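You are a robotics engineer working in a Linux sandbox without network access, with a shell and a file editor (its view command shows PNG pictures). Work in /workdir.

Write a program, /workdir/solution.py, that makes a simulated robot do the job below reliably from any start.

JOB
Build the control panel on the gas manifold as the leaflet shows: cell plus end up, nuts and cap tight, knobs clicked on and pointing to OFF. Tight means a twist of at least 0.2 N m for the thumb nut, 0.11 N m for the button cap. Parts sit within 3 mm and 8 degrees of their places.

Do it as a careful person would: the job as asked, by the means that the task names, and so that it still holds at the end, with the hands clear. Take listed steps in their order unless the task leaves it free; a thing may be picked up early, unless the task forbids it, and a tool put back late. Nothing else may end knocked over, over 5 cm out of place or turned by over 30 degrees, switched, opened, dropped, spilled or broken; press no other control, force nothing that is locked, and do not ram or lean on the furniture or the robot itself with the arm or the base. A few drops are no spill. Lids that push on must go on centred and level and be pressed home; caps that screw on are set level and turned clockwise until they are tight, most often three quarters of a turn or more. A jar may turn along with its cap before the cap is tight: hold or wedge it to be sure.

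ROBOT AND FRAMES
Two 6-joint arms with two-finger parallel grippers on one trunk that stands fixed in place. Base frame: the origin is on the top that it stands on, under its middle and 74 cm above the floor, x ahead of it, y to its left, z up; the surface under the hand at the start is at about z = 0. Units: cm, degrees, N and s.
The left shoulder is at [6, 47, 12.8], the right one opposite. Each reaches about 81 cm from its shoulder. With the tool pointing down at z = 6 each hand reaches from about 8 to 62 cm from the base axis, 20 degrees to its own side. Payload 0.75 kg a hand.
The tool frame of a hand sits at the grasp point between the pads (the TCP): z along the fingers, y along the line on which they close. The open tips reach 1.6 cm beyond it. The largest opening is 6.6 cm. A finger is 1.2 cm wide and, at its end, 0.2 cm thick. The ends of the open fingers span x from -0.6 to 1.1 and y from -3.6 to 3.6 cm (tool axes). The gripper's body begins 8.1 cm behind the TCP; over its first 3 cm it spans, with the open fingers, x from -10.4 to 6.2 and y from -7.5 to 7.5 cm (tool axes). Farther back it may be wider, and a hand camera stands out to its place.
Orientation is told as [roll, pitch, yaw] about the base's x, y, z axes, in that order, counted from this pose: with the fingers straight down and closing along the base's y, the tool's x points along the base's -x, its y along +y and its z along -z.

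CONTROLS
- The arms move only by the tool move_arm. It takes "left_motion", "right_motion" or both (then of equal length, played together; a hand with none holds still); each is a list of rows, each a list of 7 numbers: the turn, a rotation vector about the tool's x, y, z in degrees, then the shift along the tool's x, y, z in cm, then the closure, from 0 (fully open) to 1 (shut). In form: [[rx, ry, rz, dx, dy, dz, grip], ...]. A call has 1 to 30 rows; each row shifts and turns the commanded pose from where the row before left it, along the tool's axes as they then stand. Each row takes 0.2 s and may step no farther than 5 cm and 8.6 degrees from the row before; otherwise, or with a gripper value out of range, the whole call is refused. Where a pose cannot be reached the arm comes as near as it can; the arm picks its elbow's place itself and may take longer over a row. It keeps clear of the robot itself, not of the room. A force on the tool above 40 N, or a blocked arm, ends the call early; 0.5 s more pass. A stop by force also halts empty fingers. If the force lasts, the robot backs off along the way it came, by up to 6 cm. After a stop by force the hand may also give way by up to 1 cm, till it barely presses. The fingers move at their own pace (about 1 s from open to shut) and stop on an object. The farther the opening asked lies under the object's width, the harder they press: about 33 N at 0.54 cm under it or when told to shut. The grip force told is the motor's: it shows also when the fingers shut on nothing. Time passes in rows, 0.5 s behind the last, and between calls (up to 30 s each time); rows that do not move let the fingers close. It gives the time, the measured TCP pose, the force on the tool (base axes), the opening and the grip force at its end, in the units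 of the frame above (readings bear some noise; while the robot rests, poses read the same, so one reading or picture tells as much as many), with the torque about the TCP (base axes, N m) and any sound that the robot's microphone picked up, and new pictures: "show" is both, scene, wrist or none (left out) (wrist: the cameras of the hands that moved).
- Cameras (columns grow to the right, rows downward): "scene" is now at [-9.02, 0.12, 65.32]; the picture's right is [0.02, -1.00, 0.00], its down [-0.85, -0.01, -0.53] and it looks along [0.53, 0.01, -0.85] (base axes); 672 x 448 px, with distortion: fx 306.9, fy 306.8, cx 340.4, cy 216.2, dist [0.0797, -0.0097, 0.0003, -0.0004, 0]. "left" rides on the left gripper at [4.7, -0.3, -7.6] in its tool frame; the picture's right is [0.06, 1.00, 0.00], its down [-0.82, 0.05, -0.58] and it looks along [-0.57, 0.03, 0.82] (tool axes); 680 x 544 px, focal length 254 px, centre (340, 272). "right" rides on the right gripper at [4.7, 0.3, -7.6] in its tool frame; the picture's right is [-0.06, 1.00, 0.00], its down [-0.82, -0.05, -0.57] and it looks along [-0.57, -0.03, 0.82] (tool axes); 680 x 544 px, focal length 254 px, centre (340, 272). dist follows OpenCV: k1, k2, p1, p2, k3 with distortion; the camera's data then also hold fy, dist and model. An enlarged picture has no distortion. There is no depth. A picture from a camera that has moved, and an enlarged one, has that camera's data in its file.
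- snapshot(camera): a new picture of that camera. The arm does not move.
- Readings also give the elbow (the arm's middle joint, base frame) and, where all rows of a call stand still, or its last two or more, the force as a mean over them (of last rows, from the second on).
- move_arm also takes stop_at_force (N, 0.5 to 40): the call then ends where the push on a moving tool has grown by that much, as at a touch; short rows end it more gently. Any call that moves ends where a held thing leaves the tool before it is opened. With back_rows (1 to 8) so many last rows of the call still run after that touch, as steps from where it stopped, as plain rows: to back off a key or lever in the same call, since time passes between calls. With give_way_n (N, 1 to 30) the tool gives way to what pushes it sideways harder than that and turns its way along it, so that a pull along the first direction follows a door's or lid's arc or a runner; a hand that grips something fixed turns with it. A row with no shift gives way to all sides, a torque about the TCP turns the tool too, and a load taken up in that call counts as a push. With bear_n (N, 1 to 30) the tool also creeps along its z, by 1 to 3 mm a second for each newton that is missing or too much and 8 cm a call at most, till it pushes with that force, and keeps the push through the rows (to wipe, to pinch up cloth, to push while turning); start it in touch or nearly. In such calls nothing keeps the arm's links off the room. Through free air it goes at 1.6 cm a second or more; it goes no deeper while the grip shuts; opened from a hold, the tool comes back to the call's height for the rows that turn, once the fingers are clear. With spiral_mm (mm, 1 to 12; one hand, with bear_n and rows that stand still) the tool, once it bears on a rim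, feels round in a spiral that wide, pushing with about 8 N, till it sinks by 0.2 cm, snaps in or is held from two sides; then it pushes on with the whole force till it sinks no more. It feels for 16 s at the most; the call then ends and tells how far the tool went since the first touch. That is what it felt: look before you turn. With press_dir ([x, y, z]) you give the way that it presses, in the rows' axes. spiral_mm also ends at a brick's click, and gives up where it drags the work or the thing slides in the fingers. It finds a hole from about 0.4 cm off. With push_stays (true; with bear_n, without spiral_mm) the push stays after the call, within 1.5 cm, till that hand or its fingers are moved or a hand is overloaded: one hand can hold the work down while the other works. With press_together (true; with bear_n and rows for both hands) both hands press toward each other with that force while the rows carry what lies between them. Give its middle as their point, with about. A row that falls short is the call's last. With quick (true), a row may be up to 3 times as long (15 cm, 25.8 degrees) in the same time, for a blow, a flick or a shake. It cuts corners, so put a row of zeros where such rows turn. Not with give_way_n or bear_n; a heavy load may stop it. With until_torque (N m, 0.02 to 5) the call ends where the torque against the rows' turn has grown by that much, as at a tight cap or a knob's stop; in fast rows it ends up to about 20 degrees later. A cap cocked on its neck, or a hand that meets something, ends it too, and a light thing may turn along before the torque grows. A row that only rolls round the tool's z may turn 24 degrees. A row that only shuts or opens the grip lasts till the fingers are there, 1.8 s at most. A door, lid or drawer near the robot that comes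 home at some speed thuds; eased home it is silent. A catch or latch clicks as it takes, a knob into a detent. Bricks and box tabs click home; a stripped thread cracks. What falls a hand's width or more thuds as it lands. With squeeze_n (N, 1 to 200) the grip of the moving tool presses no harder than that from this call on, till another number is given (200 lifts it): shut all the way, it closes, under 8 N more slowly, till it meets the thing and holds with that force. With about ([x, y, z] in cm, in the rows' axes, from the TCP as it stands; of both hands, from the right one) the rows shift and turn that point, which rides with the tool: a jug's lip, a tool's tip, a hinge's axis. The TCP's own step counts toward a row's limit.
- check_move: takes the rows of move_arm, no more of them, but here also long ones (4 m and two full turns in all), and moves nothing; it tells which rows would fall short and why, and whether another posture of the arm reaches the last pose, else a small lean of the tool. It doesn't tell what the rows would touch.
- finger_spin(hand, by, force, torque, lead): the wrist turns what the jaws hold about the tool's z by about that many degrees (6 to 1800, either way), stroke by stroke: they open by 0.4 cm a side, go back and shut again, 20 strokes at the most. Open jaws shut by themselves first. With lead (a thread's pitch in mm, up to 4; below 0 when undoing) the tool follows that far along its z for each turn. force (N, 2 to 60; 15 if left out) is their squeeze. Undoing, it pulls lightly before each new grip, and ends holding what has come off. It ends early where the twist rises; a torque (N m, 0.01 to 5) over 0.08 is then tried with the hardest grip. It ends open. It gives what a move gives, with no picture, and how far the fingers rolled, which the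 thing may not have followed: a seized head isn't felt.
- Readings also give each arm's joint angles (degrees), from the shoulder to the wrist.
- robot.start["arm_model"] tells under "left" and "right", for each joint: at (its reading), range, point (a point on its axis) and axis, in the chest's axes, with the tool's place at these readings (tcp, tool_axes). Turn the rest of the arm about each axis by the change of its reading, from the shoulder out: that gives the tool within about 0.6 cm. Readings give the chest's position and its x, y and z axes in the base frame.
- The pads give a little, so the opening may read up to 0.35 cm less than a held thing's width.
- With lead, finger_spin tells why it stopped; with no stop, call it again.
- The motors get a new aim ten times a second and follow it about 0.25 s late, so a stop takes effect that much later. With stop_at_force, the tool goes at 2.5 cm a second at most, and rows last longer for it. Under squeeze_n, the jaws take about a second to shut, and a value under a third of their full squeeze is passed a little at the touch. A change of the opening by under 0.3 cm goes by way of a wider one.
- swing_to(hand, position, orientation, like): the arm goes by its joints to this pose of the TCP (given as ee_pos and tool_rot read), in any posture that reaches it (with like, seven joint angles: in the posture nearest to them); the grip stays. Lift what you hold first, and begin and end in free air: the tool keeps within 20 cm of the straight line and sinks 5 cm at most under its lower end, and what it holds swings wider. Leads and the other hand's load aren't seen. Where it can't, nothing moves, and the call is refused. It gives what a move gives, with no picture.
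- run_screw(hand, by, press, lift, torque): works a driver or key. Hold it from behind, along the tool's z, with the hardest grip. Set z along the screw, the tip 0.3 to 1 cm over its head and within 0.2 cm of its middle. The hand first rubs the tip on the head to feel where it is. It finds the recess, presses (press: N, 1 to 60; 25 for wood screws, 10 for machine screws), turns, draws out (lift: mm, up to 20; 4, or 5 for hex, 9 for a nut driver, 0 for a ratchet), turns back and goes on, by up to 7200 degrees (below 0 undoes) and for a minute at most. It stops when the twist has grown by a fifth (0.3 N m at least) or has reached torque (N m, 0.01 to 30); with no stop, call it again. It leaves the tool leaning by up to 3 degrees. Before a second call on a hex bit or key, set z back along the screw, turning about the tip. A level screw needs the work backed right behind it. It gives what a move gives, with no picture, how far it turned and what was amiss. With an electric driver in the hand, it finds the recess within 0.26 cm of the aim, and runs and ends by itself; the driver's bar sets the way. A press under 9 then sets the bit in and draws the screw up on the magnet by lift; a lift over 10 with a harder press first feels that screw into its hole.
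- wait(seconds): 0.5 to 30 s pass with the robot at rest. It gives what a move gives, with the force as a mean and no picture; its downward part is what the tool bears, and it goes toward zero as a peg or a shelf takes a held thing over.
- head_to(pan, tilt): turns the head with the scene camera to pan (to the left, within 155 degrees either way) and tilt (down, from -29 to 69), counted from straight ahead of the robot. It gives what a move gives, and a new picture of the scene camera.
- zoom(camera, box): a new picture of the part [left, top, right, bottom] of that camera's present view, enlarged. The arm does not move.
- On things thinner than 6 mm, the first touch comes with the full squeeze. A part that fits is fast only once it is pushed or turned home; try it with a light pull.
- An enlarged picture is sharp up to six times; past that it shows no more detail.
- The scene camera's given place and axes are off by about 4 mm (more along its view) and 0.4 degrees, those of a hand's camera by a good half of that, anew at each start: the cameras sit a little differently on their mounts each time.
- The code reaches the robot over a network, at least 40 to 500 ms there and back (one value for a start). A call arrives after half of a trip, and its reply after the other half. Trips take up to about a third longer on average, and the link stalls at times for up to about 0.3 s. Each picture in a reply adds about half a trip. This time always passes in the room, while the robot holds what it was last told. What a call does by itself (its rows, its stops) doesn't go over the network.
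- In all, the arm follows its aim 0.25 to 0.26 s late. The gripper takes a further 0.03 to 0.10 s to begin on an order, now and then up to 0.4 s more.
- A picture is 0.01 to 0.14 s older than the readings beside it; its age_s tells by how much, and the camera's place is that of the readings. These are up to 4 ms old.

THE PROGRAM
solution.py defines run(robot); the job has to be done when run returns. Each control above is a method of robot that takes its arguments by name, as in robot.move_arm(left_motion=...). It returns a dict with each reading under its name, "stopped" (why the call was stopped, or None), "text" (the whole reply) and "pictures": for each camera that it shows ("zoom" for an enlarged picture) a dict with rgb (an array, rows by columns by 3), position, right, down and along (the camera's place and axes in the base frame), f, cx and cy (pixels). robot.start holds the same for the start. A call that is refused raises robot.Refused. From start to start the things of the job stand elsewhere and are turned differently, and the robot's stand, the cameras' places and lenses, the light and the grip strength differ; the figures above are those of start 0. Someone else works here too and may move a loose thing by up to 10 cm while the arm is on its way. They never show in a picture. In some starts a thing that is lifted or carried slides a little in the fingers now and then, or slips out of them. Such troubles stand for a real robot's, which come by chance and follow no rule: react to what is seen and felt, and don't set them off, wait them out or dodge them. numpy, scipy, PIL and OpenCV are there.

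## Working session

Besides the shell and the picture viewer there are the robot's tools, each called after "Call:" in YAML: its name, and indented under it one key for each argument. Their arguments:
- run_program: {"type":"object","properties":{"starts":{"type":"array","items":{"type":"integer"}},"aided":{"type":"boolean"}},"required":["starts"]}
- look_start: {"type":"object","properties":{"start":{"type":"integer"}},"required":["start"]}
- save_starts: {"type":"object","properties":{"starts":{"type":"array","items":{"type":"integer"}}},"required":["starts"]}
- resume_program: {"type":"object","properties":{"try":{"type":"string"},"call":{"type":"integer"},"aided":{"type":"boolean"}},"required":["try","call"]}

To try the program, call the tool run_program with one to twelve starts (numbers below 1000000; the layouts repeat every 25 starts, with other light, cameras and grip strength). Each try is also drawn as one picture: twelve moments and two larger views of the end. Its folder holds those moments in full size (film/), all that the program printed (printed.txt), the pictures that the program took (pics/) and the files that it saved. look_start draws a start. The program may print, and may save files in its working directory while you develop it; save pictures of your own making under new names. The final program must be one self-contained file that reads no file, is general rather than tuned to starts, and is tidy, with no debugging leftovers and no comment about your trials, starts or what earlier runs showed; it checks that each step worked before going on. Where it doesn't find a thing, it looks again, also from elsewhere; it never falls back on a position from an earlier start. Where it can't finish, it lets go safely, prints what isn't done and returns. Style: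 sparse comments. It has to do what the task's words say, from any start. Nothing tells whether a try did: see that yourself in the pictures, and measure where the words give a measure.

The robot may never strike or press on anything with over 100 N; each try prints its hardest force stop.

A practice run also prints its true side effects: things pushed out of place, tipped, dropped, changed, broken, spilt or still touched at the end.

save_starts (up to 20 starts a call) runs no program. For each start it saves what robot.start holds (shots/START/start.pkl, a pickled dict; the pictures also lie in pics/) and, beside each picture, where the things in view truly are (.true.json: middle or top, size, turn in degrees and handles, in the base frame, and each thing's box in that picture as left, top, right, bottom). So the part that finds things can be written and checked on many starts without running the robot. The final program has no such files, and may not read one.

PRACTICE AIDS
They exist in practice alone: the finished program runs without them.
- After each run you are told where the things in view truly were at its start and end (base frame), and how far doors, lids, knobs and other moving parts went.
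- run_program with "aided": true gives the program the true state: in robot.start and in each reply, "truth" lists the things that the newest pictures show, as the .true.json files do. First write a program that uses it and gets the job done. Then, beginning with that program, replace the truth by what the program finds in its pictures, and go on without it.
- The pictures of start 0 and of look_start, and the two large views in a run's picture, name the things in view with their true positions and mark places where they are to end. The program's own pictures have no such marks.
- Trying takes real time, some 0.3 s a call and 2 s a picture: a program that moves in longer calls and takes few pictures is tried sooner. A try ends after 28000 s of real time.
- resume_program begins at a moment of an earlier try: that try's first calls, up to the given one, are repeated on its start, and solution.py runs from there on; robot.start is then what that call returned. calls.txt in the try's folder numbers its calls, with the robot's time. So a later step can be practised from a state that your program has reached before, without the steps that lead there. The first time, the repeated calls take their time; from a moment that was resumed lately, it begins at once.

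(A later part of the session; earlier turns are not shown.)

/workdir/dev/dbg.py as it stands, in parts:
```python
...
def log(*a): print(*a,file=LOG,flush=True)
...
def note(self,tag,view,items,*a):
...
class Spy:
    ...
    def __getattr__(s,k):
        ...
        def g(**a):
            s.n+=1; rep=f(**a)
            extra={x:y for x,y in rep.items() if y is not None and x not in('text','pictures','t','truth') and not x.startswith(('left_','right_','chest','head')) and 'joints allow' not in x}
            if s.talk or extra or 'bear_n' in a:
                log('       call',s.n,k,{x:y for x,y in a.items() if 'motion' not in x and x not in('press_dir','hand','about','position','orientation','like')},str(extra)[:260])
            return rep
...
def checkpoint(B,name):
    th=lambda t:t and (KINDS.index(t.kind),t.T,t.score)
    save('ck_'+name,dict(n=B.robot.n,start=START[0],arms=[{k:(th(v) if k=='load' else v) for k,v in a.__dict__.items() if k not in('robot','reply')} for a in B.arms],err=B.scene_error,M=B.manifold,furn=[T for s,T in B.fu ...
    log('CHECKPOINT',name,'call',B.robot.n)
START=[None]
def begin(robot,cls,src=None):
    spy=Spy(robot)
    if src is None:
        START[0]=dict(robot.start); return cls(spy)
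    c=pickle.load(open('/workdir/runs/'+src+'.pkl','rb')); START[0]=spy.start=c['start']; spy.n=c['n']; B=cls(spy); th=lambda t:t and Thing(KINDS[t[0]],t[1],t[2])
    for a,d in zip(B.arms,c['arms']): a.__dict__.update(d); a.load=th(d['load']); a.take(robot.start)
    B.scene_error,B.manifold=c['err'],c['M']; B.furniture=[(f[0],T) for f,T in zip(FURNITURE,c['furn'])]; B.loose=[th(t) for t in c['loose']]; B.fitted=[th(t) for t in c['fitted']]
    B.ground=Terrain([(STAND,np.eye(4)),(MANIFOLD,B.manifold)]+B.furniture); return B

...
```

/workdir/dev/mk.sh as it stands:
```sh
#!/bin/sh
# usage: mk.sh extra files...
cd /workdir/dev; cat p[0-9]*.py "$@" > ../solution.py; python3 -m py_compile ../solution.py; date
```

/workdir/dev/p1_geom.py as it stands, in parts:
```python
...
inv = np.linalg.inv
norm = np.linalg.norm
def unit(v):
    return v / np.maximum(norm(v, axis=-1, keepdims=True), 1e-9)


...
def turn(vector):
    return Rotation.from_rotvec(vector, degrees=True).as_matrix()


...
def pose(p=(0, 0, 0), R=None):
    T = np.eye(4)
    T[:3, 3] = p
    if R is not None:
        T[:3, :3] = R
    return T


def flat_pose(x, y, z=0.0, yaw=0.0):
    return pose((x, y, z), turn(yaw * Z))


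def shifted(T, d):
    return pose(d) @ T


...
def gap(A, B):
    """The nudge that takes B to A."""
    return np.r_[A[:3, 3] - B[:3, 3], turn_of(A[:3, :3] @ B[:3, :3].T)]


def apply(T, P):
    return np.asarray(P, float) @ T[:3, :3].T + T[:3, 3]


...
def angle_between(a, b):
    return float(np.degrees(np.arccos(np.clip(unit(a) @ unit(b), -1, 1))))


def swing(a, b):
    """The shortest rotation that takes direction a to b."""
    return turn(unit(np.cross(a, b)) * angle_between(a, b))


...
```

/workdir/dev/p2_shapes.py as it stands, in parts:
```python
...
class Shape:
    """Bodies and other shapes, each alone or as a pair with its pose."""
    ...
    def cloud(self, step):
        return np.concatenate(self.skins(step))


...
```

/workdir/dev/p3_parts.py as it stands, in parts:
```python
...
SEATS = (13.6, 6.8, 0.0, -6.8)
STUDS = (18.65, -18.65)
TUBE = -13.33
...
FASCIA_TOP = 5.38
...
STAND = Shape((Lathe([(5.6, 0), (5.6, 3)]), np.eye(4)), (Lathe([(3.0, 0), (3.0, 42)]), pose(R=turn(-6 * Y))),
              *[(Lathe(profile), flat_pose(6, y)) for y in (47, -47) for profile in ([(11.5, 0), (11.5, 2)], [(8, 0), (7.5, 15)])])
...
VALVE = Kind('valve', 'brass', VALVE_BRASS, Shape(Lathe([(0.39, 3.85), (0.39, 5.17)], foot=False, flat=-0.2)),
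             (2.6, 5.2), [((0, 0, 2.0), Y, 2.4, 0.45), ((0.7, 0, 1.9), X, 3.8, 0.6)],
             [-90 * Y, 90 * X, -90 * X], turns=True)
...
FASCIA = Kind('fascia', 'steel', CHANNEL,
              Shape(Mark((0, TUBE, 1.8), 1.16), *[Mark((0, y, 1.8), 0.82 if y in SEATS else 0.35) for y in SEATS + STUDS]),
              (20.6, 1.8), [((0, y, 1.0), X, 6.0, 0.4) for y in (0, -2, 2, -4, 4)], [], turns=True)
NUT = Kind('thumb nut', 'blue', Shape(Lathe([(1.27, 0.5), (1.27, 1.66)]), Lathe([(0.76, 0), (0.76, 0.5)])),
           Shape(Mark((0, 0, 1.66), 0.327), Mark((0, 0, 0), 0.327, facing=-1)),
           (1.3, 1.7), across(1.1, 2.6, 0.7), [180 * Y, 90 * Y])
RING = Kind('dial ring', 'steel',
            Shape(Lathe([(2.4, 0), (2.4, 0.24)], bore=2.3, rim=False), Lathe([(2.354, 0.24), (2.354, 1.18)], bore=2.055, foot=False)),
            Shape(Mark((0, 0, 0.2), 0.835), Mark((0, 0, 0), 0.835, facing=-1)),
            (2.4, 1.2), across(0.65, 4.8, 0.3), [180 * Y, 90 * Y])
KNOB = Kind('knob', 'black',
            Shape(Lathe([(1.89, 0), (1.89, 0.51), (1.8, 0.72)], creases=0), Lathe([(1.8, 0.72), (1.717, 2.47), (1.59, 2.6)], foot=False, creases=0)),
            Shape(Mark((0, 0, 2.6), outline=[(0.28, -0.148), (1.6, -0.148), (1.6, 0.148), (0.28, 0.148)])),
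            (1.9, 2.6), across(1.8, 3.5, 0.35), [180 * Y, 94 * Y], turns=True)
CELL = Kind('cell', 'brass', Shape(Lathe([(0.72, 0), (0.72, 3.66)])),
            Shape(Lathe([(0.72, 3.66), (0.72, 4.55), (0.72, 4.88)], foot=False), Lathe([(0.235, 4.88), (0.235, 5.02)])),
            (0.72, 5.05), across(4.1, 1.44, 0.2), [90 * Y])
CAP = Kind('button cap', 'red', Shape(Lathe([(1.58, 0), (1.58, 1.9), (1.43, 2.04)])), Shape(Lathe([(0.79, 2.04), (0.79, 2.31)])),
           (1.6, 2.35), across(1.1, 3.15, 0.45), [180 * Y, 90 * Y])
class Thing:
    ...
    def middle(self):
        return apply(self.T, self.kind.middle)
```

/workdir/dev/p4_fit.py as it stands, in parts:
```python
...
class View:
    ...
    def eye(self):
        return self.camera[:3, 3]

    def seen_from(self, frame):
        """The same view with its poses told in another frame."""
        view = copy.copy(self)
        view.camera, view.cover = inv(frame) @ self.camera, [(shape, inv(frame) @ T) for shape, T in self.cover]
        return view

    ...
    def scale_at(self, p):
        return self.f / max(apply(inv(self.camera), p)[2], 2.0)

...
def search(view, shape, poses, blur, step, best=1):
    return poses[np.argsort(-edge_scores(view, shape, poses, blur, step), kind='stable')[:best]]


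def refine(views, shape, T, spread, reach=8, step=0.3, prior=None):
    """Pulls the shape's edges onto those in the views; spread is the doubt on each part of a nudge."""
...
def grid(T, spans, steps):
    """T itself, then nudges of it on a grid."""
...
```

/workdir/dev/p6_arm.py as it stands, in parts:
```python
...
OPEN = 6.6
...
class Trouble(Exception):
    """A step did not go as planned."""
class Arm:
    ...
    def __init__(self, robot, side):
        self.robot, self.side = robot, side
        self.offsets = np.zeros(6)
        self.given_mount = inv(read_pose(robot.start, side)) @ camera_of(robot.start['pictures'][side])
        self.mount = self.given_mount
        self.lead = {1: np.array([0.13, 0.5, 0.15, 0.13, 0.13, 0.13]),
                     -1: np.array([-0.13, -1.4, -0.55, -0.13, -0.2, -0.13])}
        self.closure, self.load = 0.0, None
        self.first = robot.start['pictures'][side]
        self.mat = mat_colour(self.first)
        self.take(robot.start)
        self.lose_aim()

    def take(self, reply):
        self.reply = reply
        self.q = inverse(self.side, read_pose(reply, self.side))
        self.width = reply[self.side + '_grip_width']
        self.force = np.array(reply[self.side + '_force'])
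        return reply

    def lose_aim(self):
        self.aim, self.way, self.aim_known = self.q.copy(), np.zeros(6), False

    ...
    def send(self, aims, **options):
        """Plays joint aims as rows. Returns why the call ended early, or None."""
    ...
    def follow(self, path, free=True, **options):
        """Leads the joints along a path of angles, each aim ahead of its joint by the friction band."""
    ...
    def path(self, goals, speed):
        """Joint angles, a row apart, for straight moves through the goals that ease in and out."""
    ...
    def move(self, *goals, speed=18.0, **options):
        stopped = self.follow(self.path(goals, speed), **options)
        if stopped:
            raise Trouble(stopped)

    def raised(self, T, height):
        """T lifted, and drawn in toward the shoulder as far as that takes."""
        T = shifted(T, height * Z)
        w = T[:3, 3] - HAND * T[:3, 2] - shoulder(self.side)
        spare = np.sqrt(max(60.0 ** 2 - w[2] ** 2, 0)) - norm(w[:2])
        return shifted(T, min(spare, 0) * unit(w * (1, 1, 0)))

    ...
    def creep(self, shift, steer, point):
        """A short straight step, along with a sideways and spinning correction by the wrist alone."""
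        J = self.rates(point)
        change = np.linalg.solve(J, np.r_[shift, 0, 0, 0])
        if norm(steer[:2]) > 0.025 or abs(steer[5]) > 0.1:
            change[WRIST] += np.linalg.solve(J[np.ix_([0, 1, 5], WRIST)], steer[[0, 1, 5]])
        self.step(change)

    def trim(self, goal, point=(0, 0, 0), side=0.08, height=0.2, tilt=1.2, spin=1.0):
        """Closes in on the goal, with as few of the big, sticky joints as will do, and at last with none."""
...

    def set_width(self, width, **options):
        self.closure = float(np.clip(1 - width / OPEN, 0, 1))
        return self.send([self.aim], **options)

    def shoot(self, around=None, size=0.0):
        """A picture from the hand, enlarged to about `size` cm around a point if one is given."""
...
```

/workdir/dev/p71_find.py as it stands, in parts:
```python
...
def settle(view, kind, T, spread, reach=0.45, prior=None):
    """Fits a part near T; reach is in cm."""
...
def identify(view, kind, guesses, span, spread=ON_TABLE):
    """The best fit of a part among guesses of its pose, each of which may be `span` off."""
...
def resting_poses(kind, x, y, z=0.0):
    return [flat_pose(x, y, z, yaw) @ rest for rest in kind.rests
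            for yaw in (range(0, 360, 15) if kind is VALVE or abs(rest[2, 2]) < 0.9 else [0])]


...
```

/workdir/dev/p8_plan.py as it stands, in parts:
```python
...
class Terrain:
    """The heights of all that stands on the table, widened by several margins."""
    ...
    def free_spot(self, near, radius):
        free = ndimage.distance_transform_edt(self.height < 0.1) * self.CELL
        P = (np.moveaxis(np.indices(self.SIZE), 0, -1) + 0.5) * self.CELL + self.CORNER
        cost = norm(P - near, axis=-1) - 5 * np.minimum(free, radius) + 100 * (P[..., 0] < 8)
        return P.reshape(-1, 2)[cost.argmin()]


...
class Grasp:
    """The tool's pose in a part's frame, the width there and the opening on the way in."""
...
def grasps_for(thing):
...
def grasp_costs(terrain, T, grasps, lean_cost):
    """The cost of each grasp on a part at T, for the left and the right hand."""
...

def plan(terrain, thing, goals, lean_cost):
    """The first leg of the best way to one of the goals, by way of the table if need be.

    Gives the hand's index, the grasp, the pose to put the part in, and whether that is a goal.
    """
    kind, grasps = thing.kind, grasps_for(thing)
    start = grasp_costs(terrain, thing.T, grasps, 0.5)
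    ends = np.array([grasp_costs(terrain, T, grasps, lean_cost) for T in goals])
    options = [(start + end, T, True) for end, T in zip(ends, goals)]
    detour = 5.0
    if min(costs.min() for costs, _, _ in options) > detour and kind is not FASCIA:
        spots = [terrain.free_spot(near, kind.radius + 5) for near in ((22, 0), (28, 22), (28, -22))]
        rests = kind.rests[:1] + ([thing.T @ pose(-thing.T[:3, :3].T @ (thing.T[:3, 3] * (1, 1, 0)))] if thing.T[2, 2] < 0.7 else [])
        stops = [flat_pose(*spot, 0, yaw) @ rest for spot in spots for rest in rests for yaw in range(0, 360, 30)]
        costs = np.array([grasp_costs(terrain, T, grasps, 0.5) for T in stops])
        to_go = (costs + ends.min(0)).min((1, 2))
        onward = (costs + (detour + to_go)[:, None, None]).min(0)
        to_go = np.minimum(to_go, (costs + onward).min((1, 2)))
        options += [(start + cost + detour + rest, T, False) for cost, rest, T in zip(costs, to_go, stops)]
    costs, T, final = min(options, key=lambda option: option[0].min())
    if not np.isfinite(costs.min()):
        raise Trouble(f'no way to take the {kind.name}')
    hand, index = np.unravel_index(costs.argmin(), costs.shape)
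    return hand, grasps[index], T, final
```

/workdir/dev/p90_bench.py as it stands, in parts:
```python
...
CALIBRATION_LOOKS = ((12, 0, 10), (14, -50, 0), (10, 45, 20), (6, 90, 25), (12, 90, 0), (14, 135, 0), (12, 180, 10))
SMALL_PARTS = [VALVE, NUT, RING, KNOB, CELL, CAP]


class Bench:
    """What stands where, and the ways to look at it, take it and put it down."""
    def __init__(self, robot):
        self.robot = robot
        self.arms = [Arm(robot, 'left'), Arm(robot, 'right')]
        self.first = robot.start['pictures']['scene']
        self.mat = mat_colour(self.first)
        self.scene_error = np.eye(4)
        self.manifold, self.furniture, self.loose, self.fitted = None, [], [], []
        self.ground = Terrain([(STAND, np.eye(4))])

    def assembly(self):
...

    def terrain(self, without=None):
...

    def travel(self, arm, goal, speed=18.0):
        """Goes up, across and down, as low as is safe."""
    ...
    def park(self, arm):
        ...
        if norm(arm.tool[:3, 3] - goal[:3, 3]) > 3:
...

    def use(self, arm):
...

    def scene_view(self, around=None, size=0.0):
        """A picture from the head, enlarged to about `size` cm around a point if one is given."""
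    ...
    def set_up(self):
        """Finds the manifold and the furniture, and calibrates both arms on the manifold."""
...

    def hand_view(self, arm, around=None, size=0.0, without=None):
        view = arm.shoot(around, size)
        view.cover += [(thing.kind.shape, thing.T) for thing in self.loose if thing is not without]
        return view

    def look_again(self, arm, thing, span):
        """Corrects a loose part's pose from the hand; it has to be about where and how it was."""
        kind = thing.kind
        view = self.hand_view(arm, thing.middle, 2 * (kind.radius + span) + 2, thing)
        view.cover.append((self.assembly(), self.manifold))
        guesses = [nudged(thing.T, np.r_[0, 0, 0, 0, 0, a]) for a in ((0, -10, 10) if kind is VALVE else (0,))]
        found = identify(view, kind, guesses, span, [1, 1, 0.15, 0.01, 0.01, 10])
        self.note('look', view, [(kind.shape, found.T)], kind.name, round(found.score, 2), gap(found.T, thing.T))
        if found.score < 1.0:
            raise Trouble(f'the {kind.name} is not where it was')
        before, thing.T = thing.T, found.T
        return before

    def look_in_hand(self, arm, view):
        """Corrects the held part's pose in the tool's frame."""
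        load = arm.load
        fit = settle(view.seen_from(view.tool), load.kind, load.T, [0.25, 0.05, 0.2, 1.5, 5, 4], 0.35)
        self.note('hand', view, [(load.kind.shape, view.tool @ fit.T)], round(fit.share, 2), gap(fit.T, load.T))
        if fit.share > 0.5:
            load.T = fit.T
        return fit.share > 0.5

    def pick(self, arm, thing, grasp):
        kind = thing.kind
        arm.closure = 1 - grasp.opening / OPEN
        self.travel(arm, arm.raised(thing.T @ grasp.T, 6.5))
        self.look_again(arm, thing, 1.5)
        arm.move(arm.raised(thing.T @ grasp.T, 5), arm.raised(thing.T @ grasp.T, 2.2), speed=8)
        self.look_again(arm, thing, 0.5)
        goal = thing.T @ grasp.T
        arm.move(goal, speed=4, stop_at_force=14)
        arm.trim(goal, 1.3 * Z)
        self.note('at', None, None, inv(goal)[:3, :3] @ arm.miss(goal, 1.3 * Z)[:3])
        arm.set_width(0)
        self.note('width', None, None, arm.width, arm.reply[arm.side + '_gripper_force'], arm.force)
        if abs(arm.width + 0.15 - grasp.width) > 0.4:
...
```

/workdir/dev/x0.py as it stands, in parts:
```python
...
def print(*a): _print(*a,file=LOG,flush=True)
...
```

View /tmp/a.png

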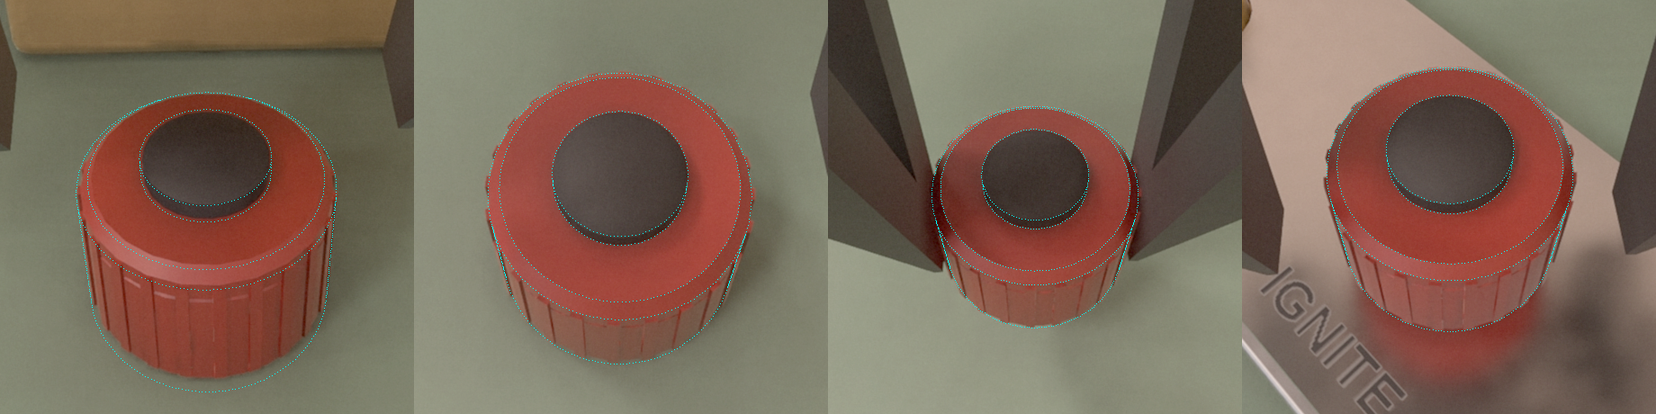

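```bash
cd /workdir/dev && cp p90_bench.py old_bench.txt && python3 - <<'E'
s=open('p6_arm.py').read()
s=s.replace("self.closure, self.load = 0.0, None","self.closure, self.load, self.heard = 0.0, None, []")
s=s.replace("""        self.force = np.array(reply[self.side + '_force'])
        return reply""","""        self.force = np.array(reply[self.side + '_force'])
        if reply.get('heard'):
            self.heard.append(reply['heard'])
        return reply""")
s=s.replace('''    def set_width(self, width, **options):
        self.closure = float(np.clip(1 - width / OPEN, 0, 1))
        return self.send([self.aim], **options)
''','''    def relax(self):
        """Takes the spring out of the joints, so that the hand stays put when it lets go."""
        if self.aim_known:
            self.way = np.zeros(6)
            self.send([self.q + (self.lead[1] + self.lead[-1]) / 2] * 2)

    def feel_for_hole(self, force, width):
        down = self.tool[:3, :3].T @ -Z
        if not self.send([self.aim] * 2, bear_n=force, spiral_mm=width, press_dir=down.tolist()):
            self.lose_aim()

    def spin(self, angle, torque, pitch):
        """Screws on what lies between the jaws. Gives the angle rolled and whether the torque was reached."""
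        reply = self.take(self.robot.finger_spin(hand=self.side, by=angle, torque=torque, lead=pitch))
        self.closure = float(np.clip(1 - self.width / OPEN, 0, 1))
        self.lose_aim()
        return reply.get('fingers rolled', 0), 'torque asked for' in (reply['stopped'] or '')

    def set_width(self, width):
        self.closure = float(np.clip(1 - width / OPEN, 0, 1))
        self.send([self.aim], squeeze_n=200)
''')
open('p6_arm.py','w').write(s)

s=open('p8_plan.py').read()
a=s.index('def plan(')
s=s[:a]+'''def table_poses(terrain, thing, places):
    """Poses in which the part can be set down in free spots near the places, upright or as it lies."""
    rests = [np.eye(4)] + [pose(thing.T[2, 3] * Z, thing.T[:3, :3])] * int(thing.T[2, 2] < 0.7)
    spots = [terrain.free_spot(near, thing.kind.radius + 5) for near in places]
    return [flat_pose(*spot, 0, yaw) @ rest for spot in spots for rest in rests for yaw in range(0, 360, 30)]


class Plan:
    """A leg of a part's way: which hand takes it how, where it goes, and which goal that is, if any."""

    def __init__(self, cost, hand, grasp, T, goal):
        self.cost, self.hand, self.grasp, self.T, self.goal = cost, hand, grasp, T, goal


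def plan(terrain, thing, goals, lean_cost, whim):
    """The first leg of the best way to one of the goals, by way of the table if need be."""
    grasps = grasps_for(thing)
    start = grasp_costs(terrain, thing.T, grasps, 0.5) + whim((2, len(grasps)))
    ends = np.array([grasp_costs(terrain, T, grasps, lean_cost) for T in goals])
    options = [(start + end, T, i) for i, (end, T) in enumerate(zip(ends, goals))]
    detour = 5.0
    if min(costs.min() for costs, _, _ in options) > detour and thing.kind is not FASCIA:
        stops = table_poses(terrain, thing, ((22, 0), (28, 22), (28, -22)))
        costs = np.array([grasp_costs(terrain, T, grasps, 0.5) for T in stops])
        to_go = (costs + ends.min(0)).min((1, 2))
        onward = (costs + (detour + to_go)[:, None, None]).min(0)
        to_go = np.minimum(to_go, (costs + onward).min((1, 2)))
        options += [(start + cost + detour + rest, T, None) for cost, rest, T in zip(costs, to_go, stops)]
    costs, T, goal = min(options, key=lambda option: option[0].min())
    hand, index = np.unravel_index(costs.argmin(), costs.shape)
    return Plan(costs.min(), hand, grasps[index], T, goal)


'''
open('p8_plan.py','w').write(s)

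s=open('p90_bench.py').read()
a=s.index('    def hand_view(')
s=s[:a]+'''    def hand_view(self, arm, around=None, size=0.0, without=None):
        view = arm.shoot(around, size)
        view.cover += [(thing.kind.shape, thing.T) for thing in self.loose if thing is not without]
        return view

    def look_again(self, arm, thing, afresh=False):
        """Corrects a loose part's pose from the hand; afresh, it may lie in any way near its place."""
        kind, span = thing.kind, 1.5 if afresh else 0.4
        view = self.hand_view(arm, thing.middle, 2 * (kind.radius + span) + 2, thing)
        view.cover.append((self.assembly(), self.manifold))
        sight = thing.middle - view.eye
        guesses = [shifted(thing.T, dz * sight / sight[2]) for dz in (0, -0.3, 0.3)]
        if afresh and kind is FASCIA:
            guesses += [thing.T @ flat_pose(0, y, 0, yaw) for y in range(-9, 10, 3) for yaw in (0, 180)]
        elif afresh:
            guesses += resting_poses(kind, *thing.middle[:2], thing.floor)
        found = identify(view, kind, guesses, span, [1, 1, 0.2, 0.01, 0.01, 10])
        self.note('look', view, [(kind.shape, found.T)], kind.name, round(found.score, 2), gap(found.T, thing.T))
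        if found.score < 1.05:
            raise Trouble(f'the {kind.name} is not where it was')
        thing.T = found.T if kind.turns else pose(found.T[:3, 3], swing(thing.T[:3, 2], found.T[:3, 2]) @ thing.T[:3, :3])

    def look_in_hand(self, arm):
        """Corrects the held part's pose in the tool's frame."""
        load, kind = arm.load, arm.load.kind
        view = arm.shoot(apply(arm.tool, load.middle), 2 * kind.radius + 5)
        view.cover.append((self.assembly(), self.manifold))
        view = view.seen_from(view.tool)
        fit = settle(view, kind, load.T, IN_HAND, 0.35)
        if fit.share < 0.75:
            pads = pose(1.2 * Z)
            tilted = [pads @ pose(R=turn(a * Y)) @ inv(pads) @ load.T for a in np.linspace(-1, 1, 11) * min(25, 120 / kind.radius)]
            starts = [search(view, kind.shape, grid(T, [1, 0, 1, 0, 0, 0], [0.1] * 6), 8, kind.radius / 12)[0] for T in tilted]
            fit = max([fit] + [settle(view, kind, T, IN_HAND, 0.25) for T in starts], key=lambda f: f.share + 0.05 * (f is fit))
        self.note('hand', view, [(kind.shape, fit.T)], round(fit.share, 2), gap(fit.T, load.T), arm.width)
        if fit.share < 0.5:
            raise Trouble(f'the {kind.name} does not sit well in the hand')
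        load.T = fit.T

    def pick(self, arm, thing, grasp):
        """Takes the part. Gives False if it lies otherwise than was planned for."""
        planned = thing.T @ grasp.T
        arm.closure = 1 - grasp.opening / OPEN
        self.travel(arm, arm.raised(planned, 6.5))
        self.look_again(arm, thing, afresh=True)
        change = gap(thing.T @ grasp.T, planned)
        if norm(change[:3]) > 1.2 or norm(change[3:]) > 12:
            return False
        arm.move(arm.raised(thing.T @ grasp.T, 5), arm.raised(thing.T @ grasp.T, 2.2), speed=8, stop_at_force=16)
        self.look_again(arm, thing)
        goal = thing.T @ grasp.T
        arm.move(goal, speed=4, stop_at_force=14)
        arm.trim(goal, 1.3 * Z)
        arm.set_width(0)
        self.note('grip', None, None, inv(goal)[:3, :3] @ arm.miss(goal, 1.3 * Z)[:3], arm.width, arm.reply[arm.side + '_gripper_force'], arm.force)
        if abs(arm.width + 0.12 - grasp.width) > 0.35:
            raise Trouble(f'the grip missed the {thing.kind.name}')
        held = inv(arm.tool) @ thing.T
        arm.load = Thing(thing.kind, shifted(held, -apply(held @ grasp.T, 1.2 * Z)[1] * Y))
        arm.grasp, self.taken_from = grasp, thing.T
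        self.loose.remove(thing)
        arm.move(arm.raised(arm.tool, 2.0), speed=6)
        self.look_in_hand(arm)
        return True

    def lower(self, arm, place, steer_to, floor, force):
        """Lowers the held part in steps till it bears or is `floor` over the place; gives its height."""
        for _ in range(40):
            miss = gap(place, arm.tool @ arm.load.T)
            if -miss[2] < floor or arm.force[2] > force:
                break
            steer = 0.7 * miss * (1, 1, 0, 0, 0, 1) * (-miss[2] > steer_to and arm.force[2] < 3)
            arm.creep(-0.25 * Z, steer, arm.load.T[:3, 3])
        self.note('lowered', None, None, -miss, arm.force, _)
        return -miss[2]

    def let_go(self, arm):
        arm.relax()
        arm.set_width(arm.grasp.opening)
        arm.load = None

    def set_down(self, arm, T):
        """Puts the held part on the table."""
        load = arm.load
        self.travel(arm, arm.raised(T @ inv(load.T), 1.5), speed=14)
        self.look_in_hand(arm)
        goal = shifted(T @ inv(load.T), 0.7 * Z)
        arm.move(goal, speed=4)
        arm.trim(goal, load.T[:3, 3], side=0.4, height=0.4, tilt=1.0, spin=3)
        self.lower(arm, T, np.inf, -0.9, 4.5)
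        thing = Thing(load.kind, pose((arm.tool @ load.T)[:3, 3], T[:3, :3]))
        self.let_go(arm)
        self.loose.append(thing)
        arm.move(arm.raised(arm.tool, 4), speed=6, free=False)
        self.look_again(arm, thing)


'''
s=s.replace("SMALL_PARTS = [VALVE, NUT, RING, KNOB, CELL, CAP]\n","SMALL_PARTS = [VALVE, NUT, RING, KNOB, CELL, CAP]\nIN_HAND = [0.25, 0.05, 0.2, 1.5, 5, 4]\n")
s=s.replace("        self.ground = Terrain([(STAND, np.eye(4))])\n","        self.ground, self.taken_from = Terrain([(STAND, np.eye(4))]), None\n")
open('p90_bench.py','w').write(s)
s=open('p6_arm.py').read()
s=s.replace("self.closure, self.load, self.heard = 0.0, None, []","self.closure, self.load, self.grasp, self.heard = 0.0, None, None, []")
open('p6_arm.py','w').write(s)
s=open('p3_parts.py').read()
s=s.replace('''        return apply(self.T, self.kind.middle)
''','''        return apply(self.T, self.kind.middle)

    @property
    def floor(self):
        return apply(self.T, self.kind.shape.cloud(0.2))[:, 2].min()
''')
open('p3_parts.py','w').write(s)
E
cat > p95_job.py <<'E'
# ---------------------------------------------------------------- the job

class Step:
    """A step of the leaflet.

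    Heights count from the part's place: at `entry` it first meets its guides, and under `home` it is in.
    A thread is a pitch in mm and the torque to tighten to.
    """

    def __init__(self, kind, places, entry, home, push, lean_cost, floor=-0.5, thread=None):
        self.kind, self.places, self.entry, self.home = kind, [flat_pose(0, y, z) for y, z in places], entry, home
        self.push, self.lean_cost, self.floor, self.thread = push, lean_cost, floor, thread


STEPS = (Step(VALVE, [(y, 2.1) for y in SEATS], 1.2, 0.3, 10, 1.5),
         Step(FASCIA, [(0, FASCIA_TOP - FASCIA.height)], 1.9, 0.3, 7, 4),
         Step(NUT, [(y, FASCIA_TOP) for y in STUDS], 1.4, 1.05, 6, 1e4, thread=(1.0, 0.28)),
         Step(RING, [(y, FASCIA_TOP) for y in SEATS], 0.7, 0.3, 6, 1.5),
         Step(KNOB, [(y, 5.98) for y in SEATS], 1.35, 0.3, 12, 3),
         Step(CELL, [(TUBE, 1.9)], 4.65, 2.0, 7, 1.5, floor=1.45),
         Step(CAP, [(TUBE, 5.65)], 1.3, 0.65, 6, 1e4, thread=(2.0, 0.17)))


class Job(Bench):
    def __init__(self, robot):
        super().__init__(robot)
        self.setbacks, self.random = 0, np.random.default_rng(0)

    def open_places(self, step):
        return [T for T in step.places
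                if not any(thing.kind is step.kind and norm(thing.T[:3, 3] - T[:3, 3]) < 1 for thing in self.fitted)]

    def sight_site(self, arm, site):
        """Where a place on the manifold lies, as the hand's camera sees it."""
        guess = self.manifold @ site
        view = self.hand_view(arm, apply(guess, Z), max(12, 3 * arm.load.kind.radius))
        view.cover.append((arm.load.kind.shape, view.tool @ arm.load.T))
        shape, scale = Shape((self.assembly(), inv(site))), view.scale_at(guess[:3, 3])
        start = search(view, shape, grid(guess, [0.35, 0.35, 0, 0, 0, 0], [0.05] * 6), 3, 0.15)[0]
        fit = refine([view], shape, start, [0.2, 0.2, 0.1, 0.3, 0.3, 0.4], max(3, 0.12 * scale), 0.12, guess)
        self.note('site', view, [(shape, fit.T)], round(fit.share, 2), gap(fit.T, guess))
        if fit.share < 0.45:
            raise Trouble('the manifold does not look as it should')
        return fit.T

    def line_up(self, arm, site, height):
        """Brings the held part to `height` over its place, and gives the place as seen."""
        load = arm.load
        tool = self.manifold @ site @ inv(load.T)
        aside = -8 * self.manifold[:3, 0] if load.kind is FASCIA else -(load.kind.radius + 0.8) * unit(tool[:3, 0] * (1, 1, 0))
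        clear = self.assembly().cloud(0.6)[:, 2].max() + 1.2 - site[2, 3]
        self.travel(arm, arm.raised(shifted(tool, aside), clear), speed=14)
        self.look_in_hand(arm)
        seen = self.sight_site(arm, site)
        arm.move(arm.raised(seen @ inv(load.T), clear), shifted(seen @ inv(load.T), height * Z), speed=4)
        self.look_in_hand(arm)
        goal = shifted(seen @ inv(load.T), height * Z)
        arm.trim(goal, load.T[:3, 3], side=0.1, height=0.4, spin=0.2 if load.kind is FASCIA else 1.0)
        return seen

    def height_over(self, arm, seen):
        if arm.load.kind is not CELL:
            self.look_in_hand(arm)
        return gap(arm.tool @ arm.load.T, seen)[2]

    def insert(self, arm, step, site):
        """Puts the held part into or onto its place, and gives the place as seen."""
        for _ in range(3):
            seen = self.line_up(arm, site, step.entry + 0.6)
            arm.heard.clear()
            self.lower(arm, seen, step.entry, step.floor, step.push)
            if self.height_over(arm, seen) > step.home and step.kind is not CELL or gap(arm.tool @ arm.load.T, seen)[2] > step.entry - 0.6 > step.home:
                arm.feel_for_hole(step.push, 3)
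                self.lower(arm, seen, np.inf, step.floor, step.push)
            if step.kind is KNOB and not arm.heard:
                self.lower(arm, seen, np.inf, step.floor, 19)
            height = self.height_over(arm, seen)
            self.note('inserted', None, None, step.kind.name, gap(arm.tool @ arm.load.T, seen), arm.heard)
            if height < step.home:
                return seen
            arm.move(arm.raised(arm.tool, step.entry + 1 - height), speed=3, free=False)
        raise Trouble(f'the {step.kind.name} does not go in')

    def tighten(self, arm, step):
        pitch, torque = step.thread
        arm.relax()
        arm.load, rolled = None, 0
        for _ in range(3):
            angle, tight = arm.spin(1800, torque, pitch)
            rolled += angle
            self.note('spun', None, None, angle, tight, arm.width, arm.heard)
            if tight:
                return
        raise Trouble(f'the {step.kind.name} does not get tight')

    def check_fitted(self, arm, kind, seen):
        view = self.hand_view(arm, apply(seen, kind.middle), 2 * kind.radius + 5)
        view.cover.append((self.assembly(), self.manifold))
        fits = [settle(view, kind, shifted(seen, h * Z), [0.1, 0.1, 0.4, 1, 1, 5], 0.25) for h in (0, 0.4)]
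        fit = max(fits, key=lambda f: f.share)
        miss = gap(fit.T, seen)
        self.note('fitted', view, [(kind.shape, fit.T)], kind.name, round(fit.share, 2), miss)
        if fit.share < 0.45 or norm(miss[:2]) > 0.3 or miss[2] > 0.5 or norm(miss[3:]) > 8:
            raise Trouble(f'the {kind.name} is not in its place')

    def advance(self, step):
        """Takes a part of the step one leg on its way."""
        kind = step.kind
        sites = [T @ flat_pose(0, 0, 0, yaw) for T in self.open_places(step) for yaw in range(0, 1 if kind.turns else 360, 30)]
        things = sorted((thing for thing in self.loose if thing.kind is kind), key=lambda thing: -thing.score)
        if not things:
            raise Trouble(f'no {kind.name} is in sight')
        for thing in things:
            leg = plan(self.terrain(thing), thing, self.manifold @ np.array(sites), step.lean_cost,
                       lambda shape: self.random.uniform(0, 0.3 * min(self.setbacks, 4), shape))
            if np.isfinite(leg.cost):
                break
        else:
            raise Trouble(f'no {kind.name} can be taken')
        arm = self.use(self.arms[leg.hand])
        self.note('PLAN', None, None, kind.name, arm.side, thing.middle, round(thing.T[2, 2], 1), '->', leg.T[:3, 3], leg.goal, 'cost %.1f' % leg.cost, 'lean %.0f %.0f' % tuple(angle_between((T @ leg.grasp.T)[:3, 2], -Z) for T in (thing.T, leg.T)))
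        thing.score += 1
        if not self.pick(arm, thing, leg.grasp):
            return
        if leg.goal is None:
            self.set_down(arm, leg.T)
            self.loose[-1].score = 9
            return
        seen = self.insert(arm, step, sites[leg.goal])
        if step.thread:
            self.tighten(arm, step)
        else:
            self.let_go(arm)
        arm.move(arm.raised(arm.tool, 4), speed=6, free=False)
        self.check_fitted(arm, kind, seen)
        self.fitted.append(Thing(kind, sites[leg.goal]))

    def free_hand(self, arm):
        """Puts down what the hand still holds, and lifts it clear."""
        if arm.load and abs(arm.width - arm.grasp.width) < 0.5:
            try:
                arm.move(arm.raised(arm.tool, 2), speed=5, free=False)
                self.set_down(arm, self.taken_from)
                return
            except Trouble as trouble:
                self.note('TROUBLE setting down', None, None, trouble)
        arm.load = None
        arm.set_width(min(OPEN, arm.width + 1.2))
        arm.follow(arm.path([arm.raised(arm.tool, 4)], 5), free=False)

    def build(self):
        for step in STEPS:
            while self.open_places(step):
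                try:
                    self.advance(step)
                except Trouble as trouble:
                    self.setbacks += 1
                    self.note('TROUBLE', None, None, trouble)
                    if self.setbacks > 8:
                        raise
                    for arm in self.arms:
                        if arm.tool[2, 3] < 20:
                            self.free_hand(arm)
                    self.survey()


E
python3 - <<'E'
s=open('/workdir/dev/dbg.py').read()
s=s.replace("arms=[{k:(th(v) if k=='load' else v) for k,v in a.__dict__.items() if k not in('robot','reply')} for a in B.arms]","arms=[{k:(th(v) if k=='load' else v and (v.T,v.width) if k=='grasp' else v) for k,v in a.__dict__.items() if k not in('robot','reply')} for a in B.arms],taken=B.taken_from")
s=s.replace("a.load=th(d['load']);","a.load=th(d['load']); a.grasp=d.get('grasp') and Grasp(*d['grasp']);")
s=s.replace("    B.scene_error,B.manifold=c['err'],c['M'];","    B.taken_from=c.get('taken'); B.scene_error,B.manifold=c['err'],c['M'];")
s=s.replace("if s.talk or extra or 'bear_n' in a:","if k not in('zoom','snapshot') and (s.talk or extra or 'bear_n' in a):")
s+='''
def listing(B): log('   LOOSE',[(t.kind.name.split()[-1],*t.middle.round().astype(int)[:2].tolist(),round(float(t.score),1))+((round(float(t.T[2,2]),1),) if t.T[2,2]<.9 else ()) for t in B.loose])
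_survey=Bench.survey
def survey(B):
    _survey(B); listing(B)
    if B.setbacks: B.note('scene',B.scene_view((38,0,0),75),[(t.kind.shape,t.T) for t in B.loose])
Bench.survey=survey
_advance=Job.advance
def advance(B,step):
    checkpoint(B,str(B.robot.n)); _advance(B,step)
Job.advance=advance
def drive(robot,src=None):
    B=begin(robot,Job,src)
    try:
        if src is None: B.set_up(); B.survey()
        B.build(); log('DONE')
        for arm in B.arms: B.park(arm)
    except Exception as e:
        log('FAILED',traceback.format_exc()[-900:]); print('FAILED',e)
    B.note('end',B.scene_view(B.manifold[:3,3]+4*Z,32),[])
'''
s=s.replace("    log('CHECKPOINT',name,'call',B.robot.n)","    log('ck',name)")
open('/workdir/dev/dbg.py','w').write(s)
E
echo "def run(robot): drive(robot)" > e6.py; ./mk.sh dbg.py e6.py; df -h /workdir | tail -1; du -sh ../runs
```

```text
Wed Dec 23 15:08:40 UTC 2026
/dev/vda        252G  2.5G   79G   4% /
1.1G	../runs
```

```bash
cd /workdir/dev && python3 - <<'E'
s=open('p90_bench.py').read()
s=s.replace("""        thing.T = found.T if kind.turns else pose(found.T[:3, 3], swing(thing.T[:3, 2], found.T[:3, 2]) @ thing.T[:3, :3])
""","""        if not kind.turns and angle_between(thing.T[:3, 2], found.T[:3, 2]) < 30:
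            found.T[:3, :3] = swing(thing.T[:3, 2], found.T[:3, 2]) @ thing.T[:3, :3]
        thing.T = found.T
""")
s=s.replace("def look_in_hand(self, arm):","def look_in_hand(self, arm, needed=True):")
s=s.replace("""        if fit.share < 0.5:
            raise Trouble(f'the {kind.name} does not sit well in the hand')
        load.T = fit.T
""","""        if fit.share > 0.5:
            load.T = fit.T
        elif needed:
            raise Trouble(f'the {kind.name} does not sit well in the hand')
""")
open('p90_bench.py','w').write(s)
s=open('p95_job.py').read()
s=s.replace("""        if arm.load.kind is not CELL:
            self.look_in_hand(arm)
""","""        self.look_in_hand(arm, needed=False)
""")
s=s.replace("if self.height_over(arm, seen) > step.home and step.kind is not CELL or gap(arm.tool @ arm.load.T, seen)[2] > step.entry - 0.6 > step.home:","if self.height_over(arm, seen) > step.home:")
open('p95_job.py','w').write(s)
E
./mk.sh dbg.py e6.py
```

```text
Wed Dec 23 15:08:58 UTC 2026
```

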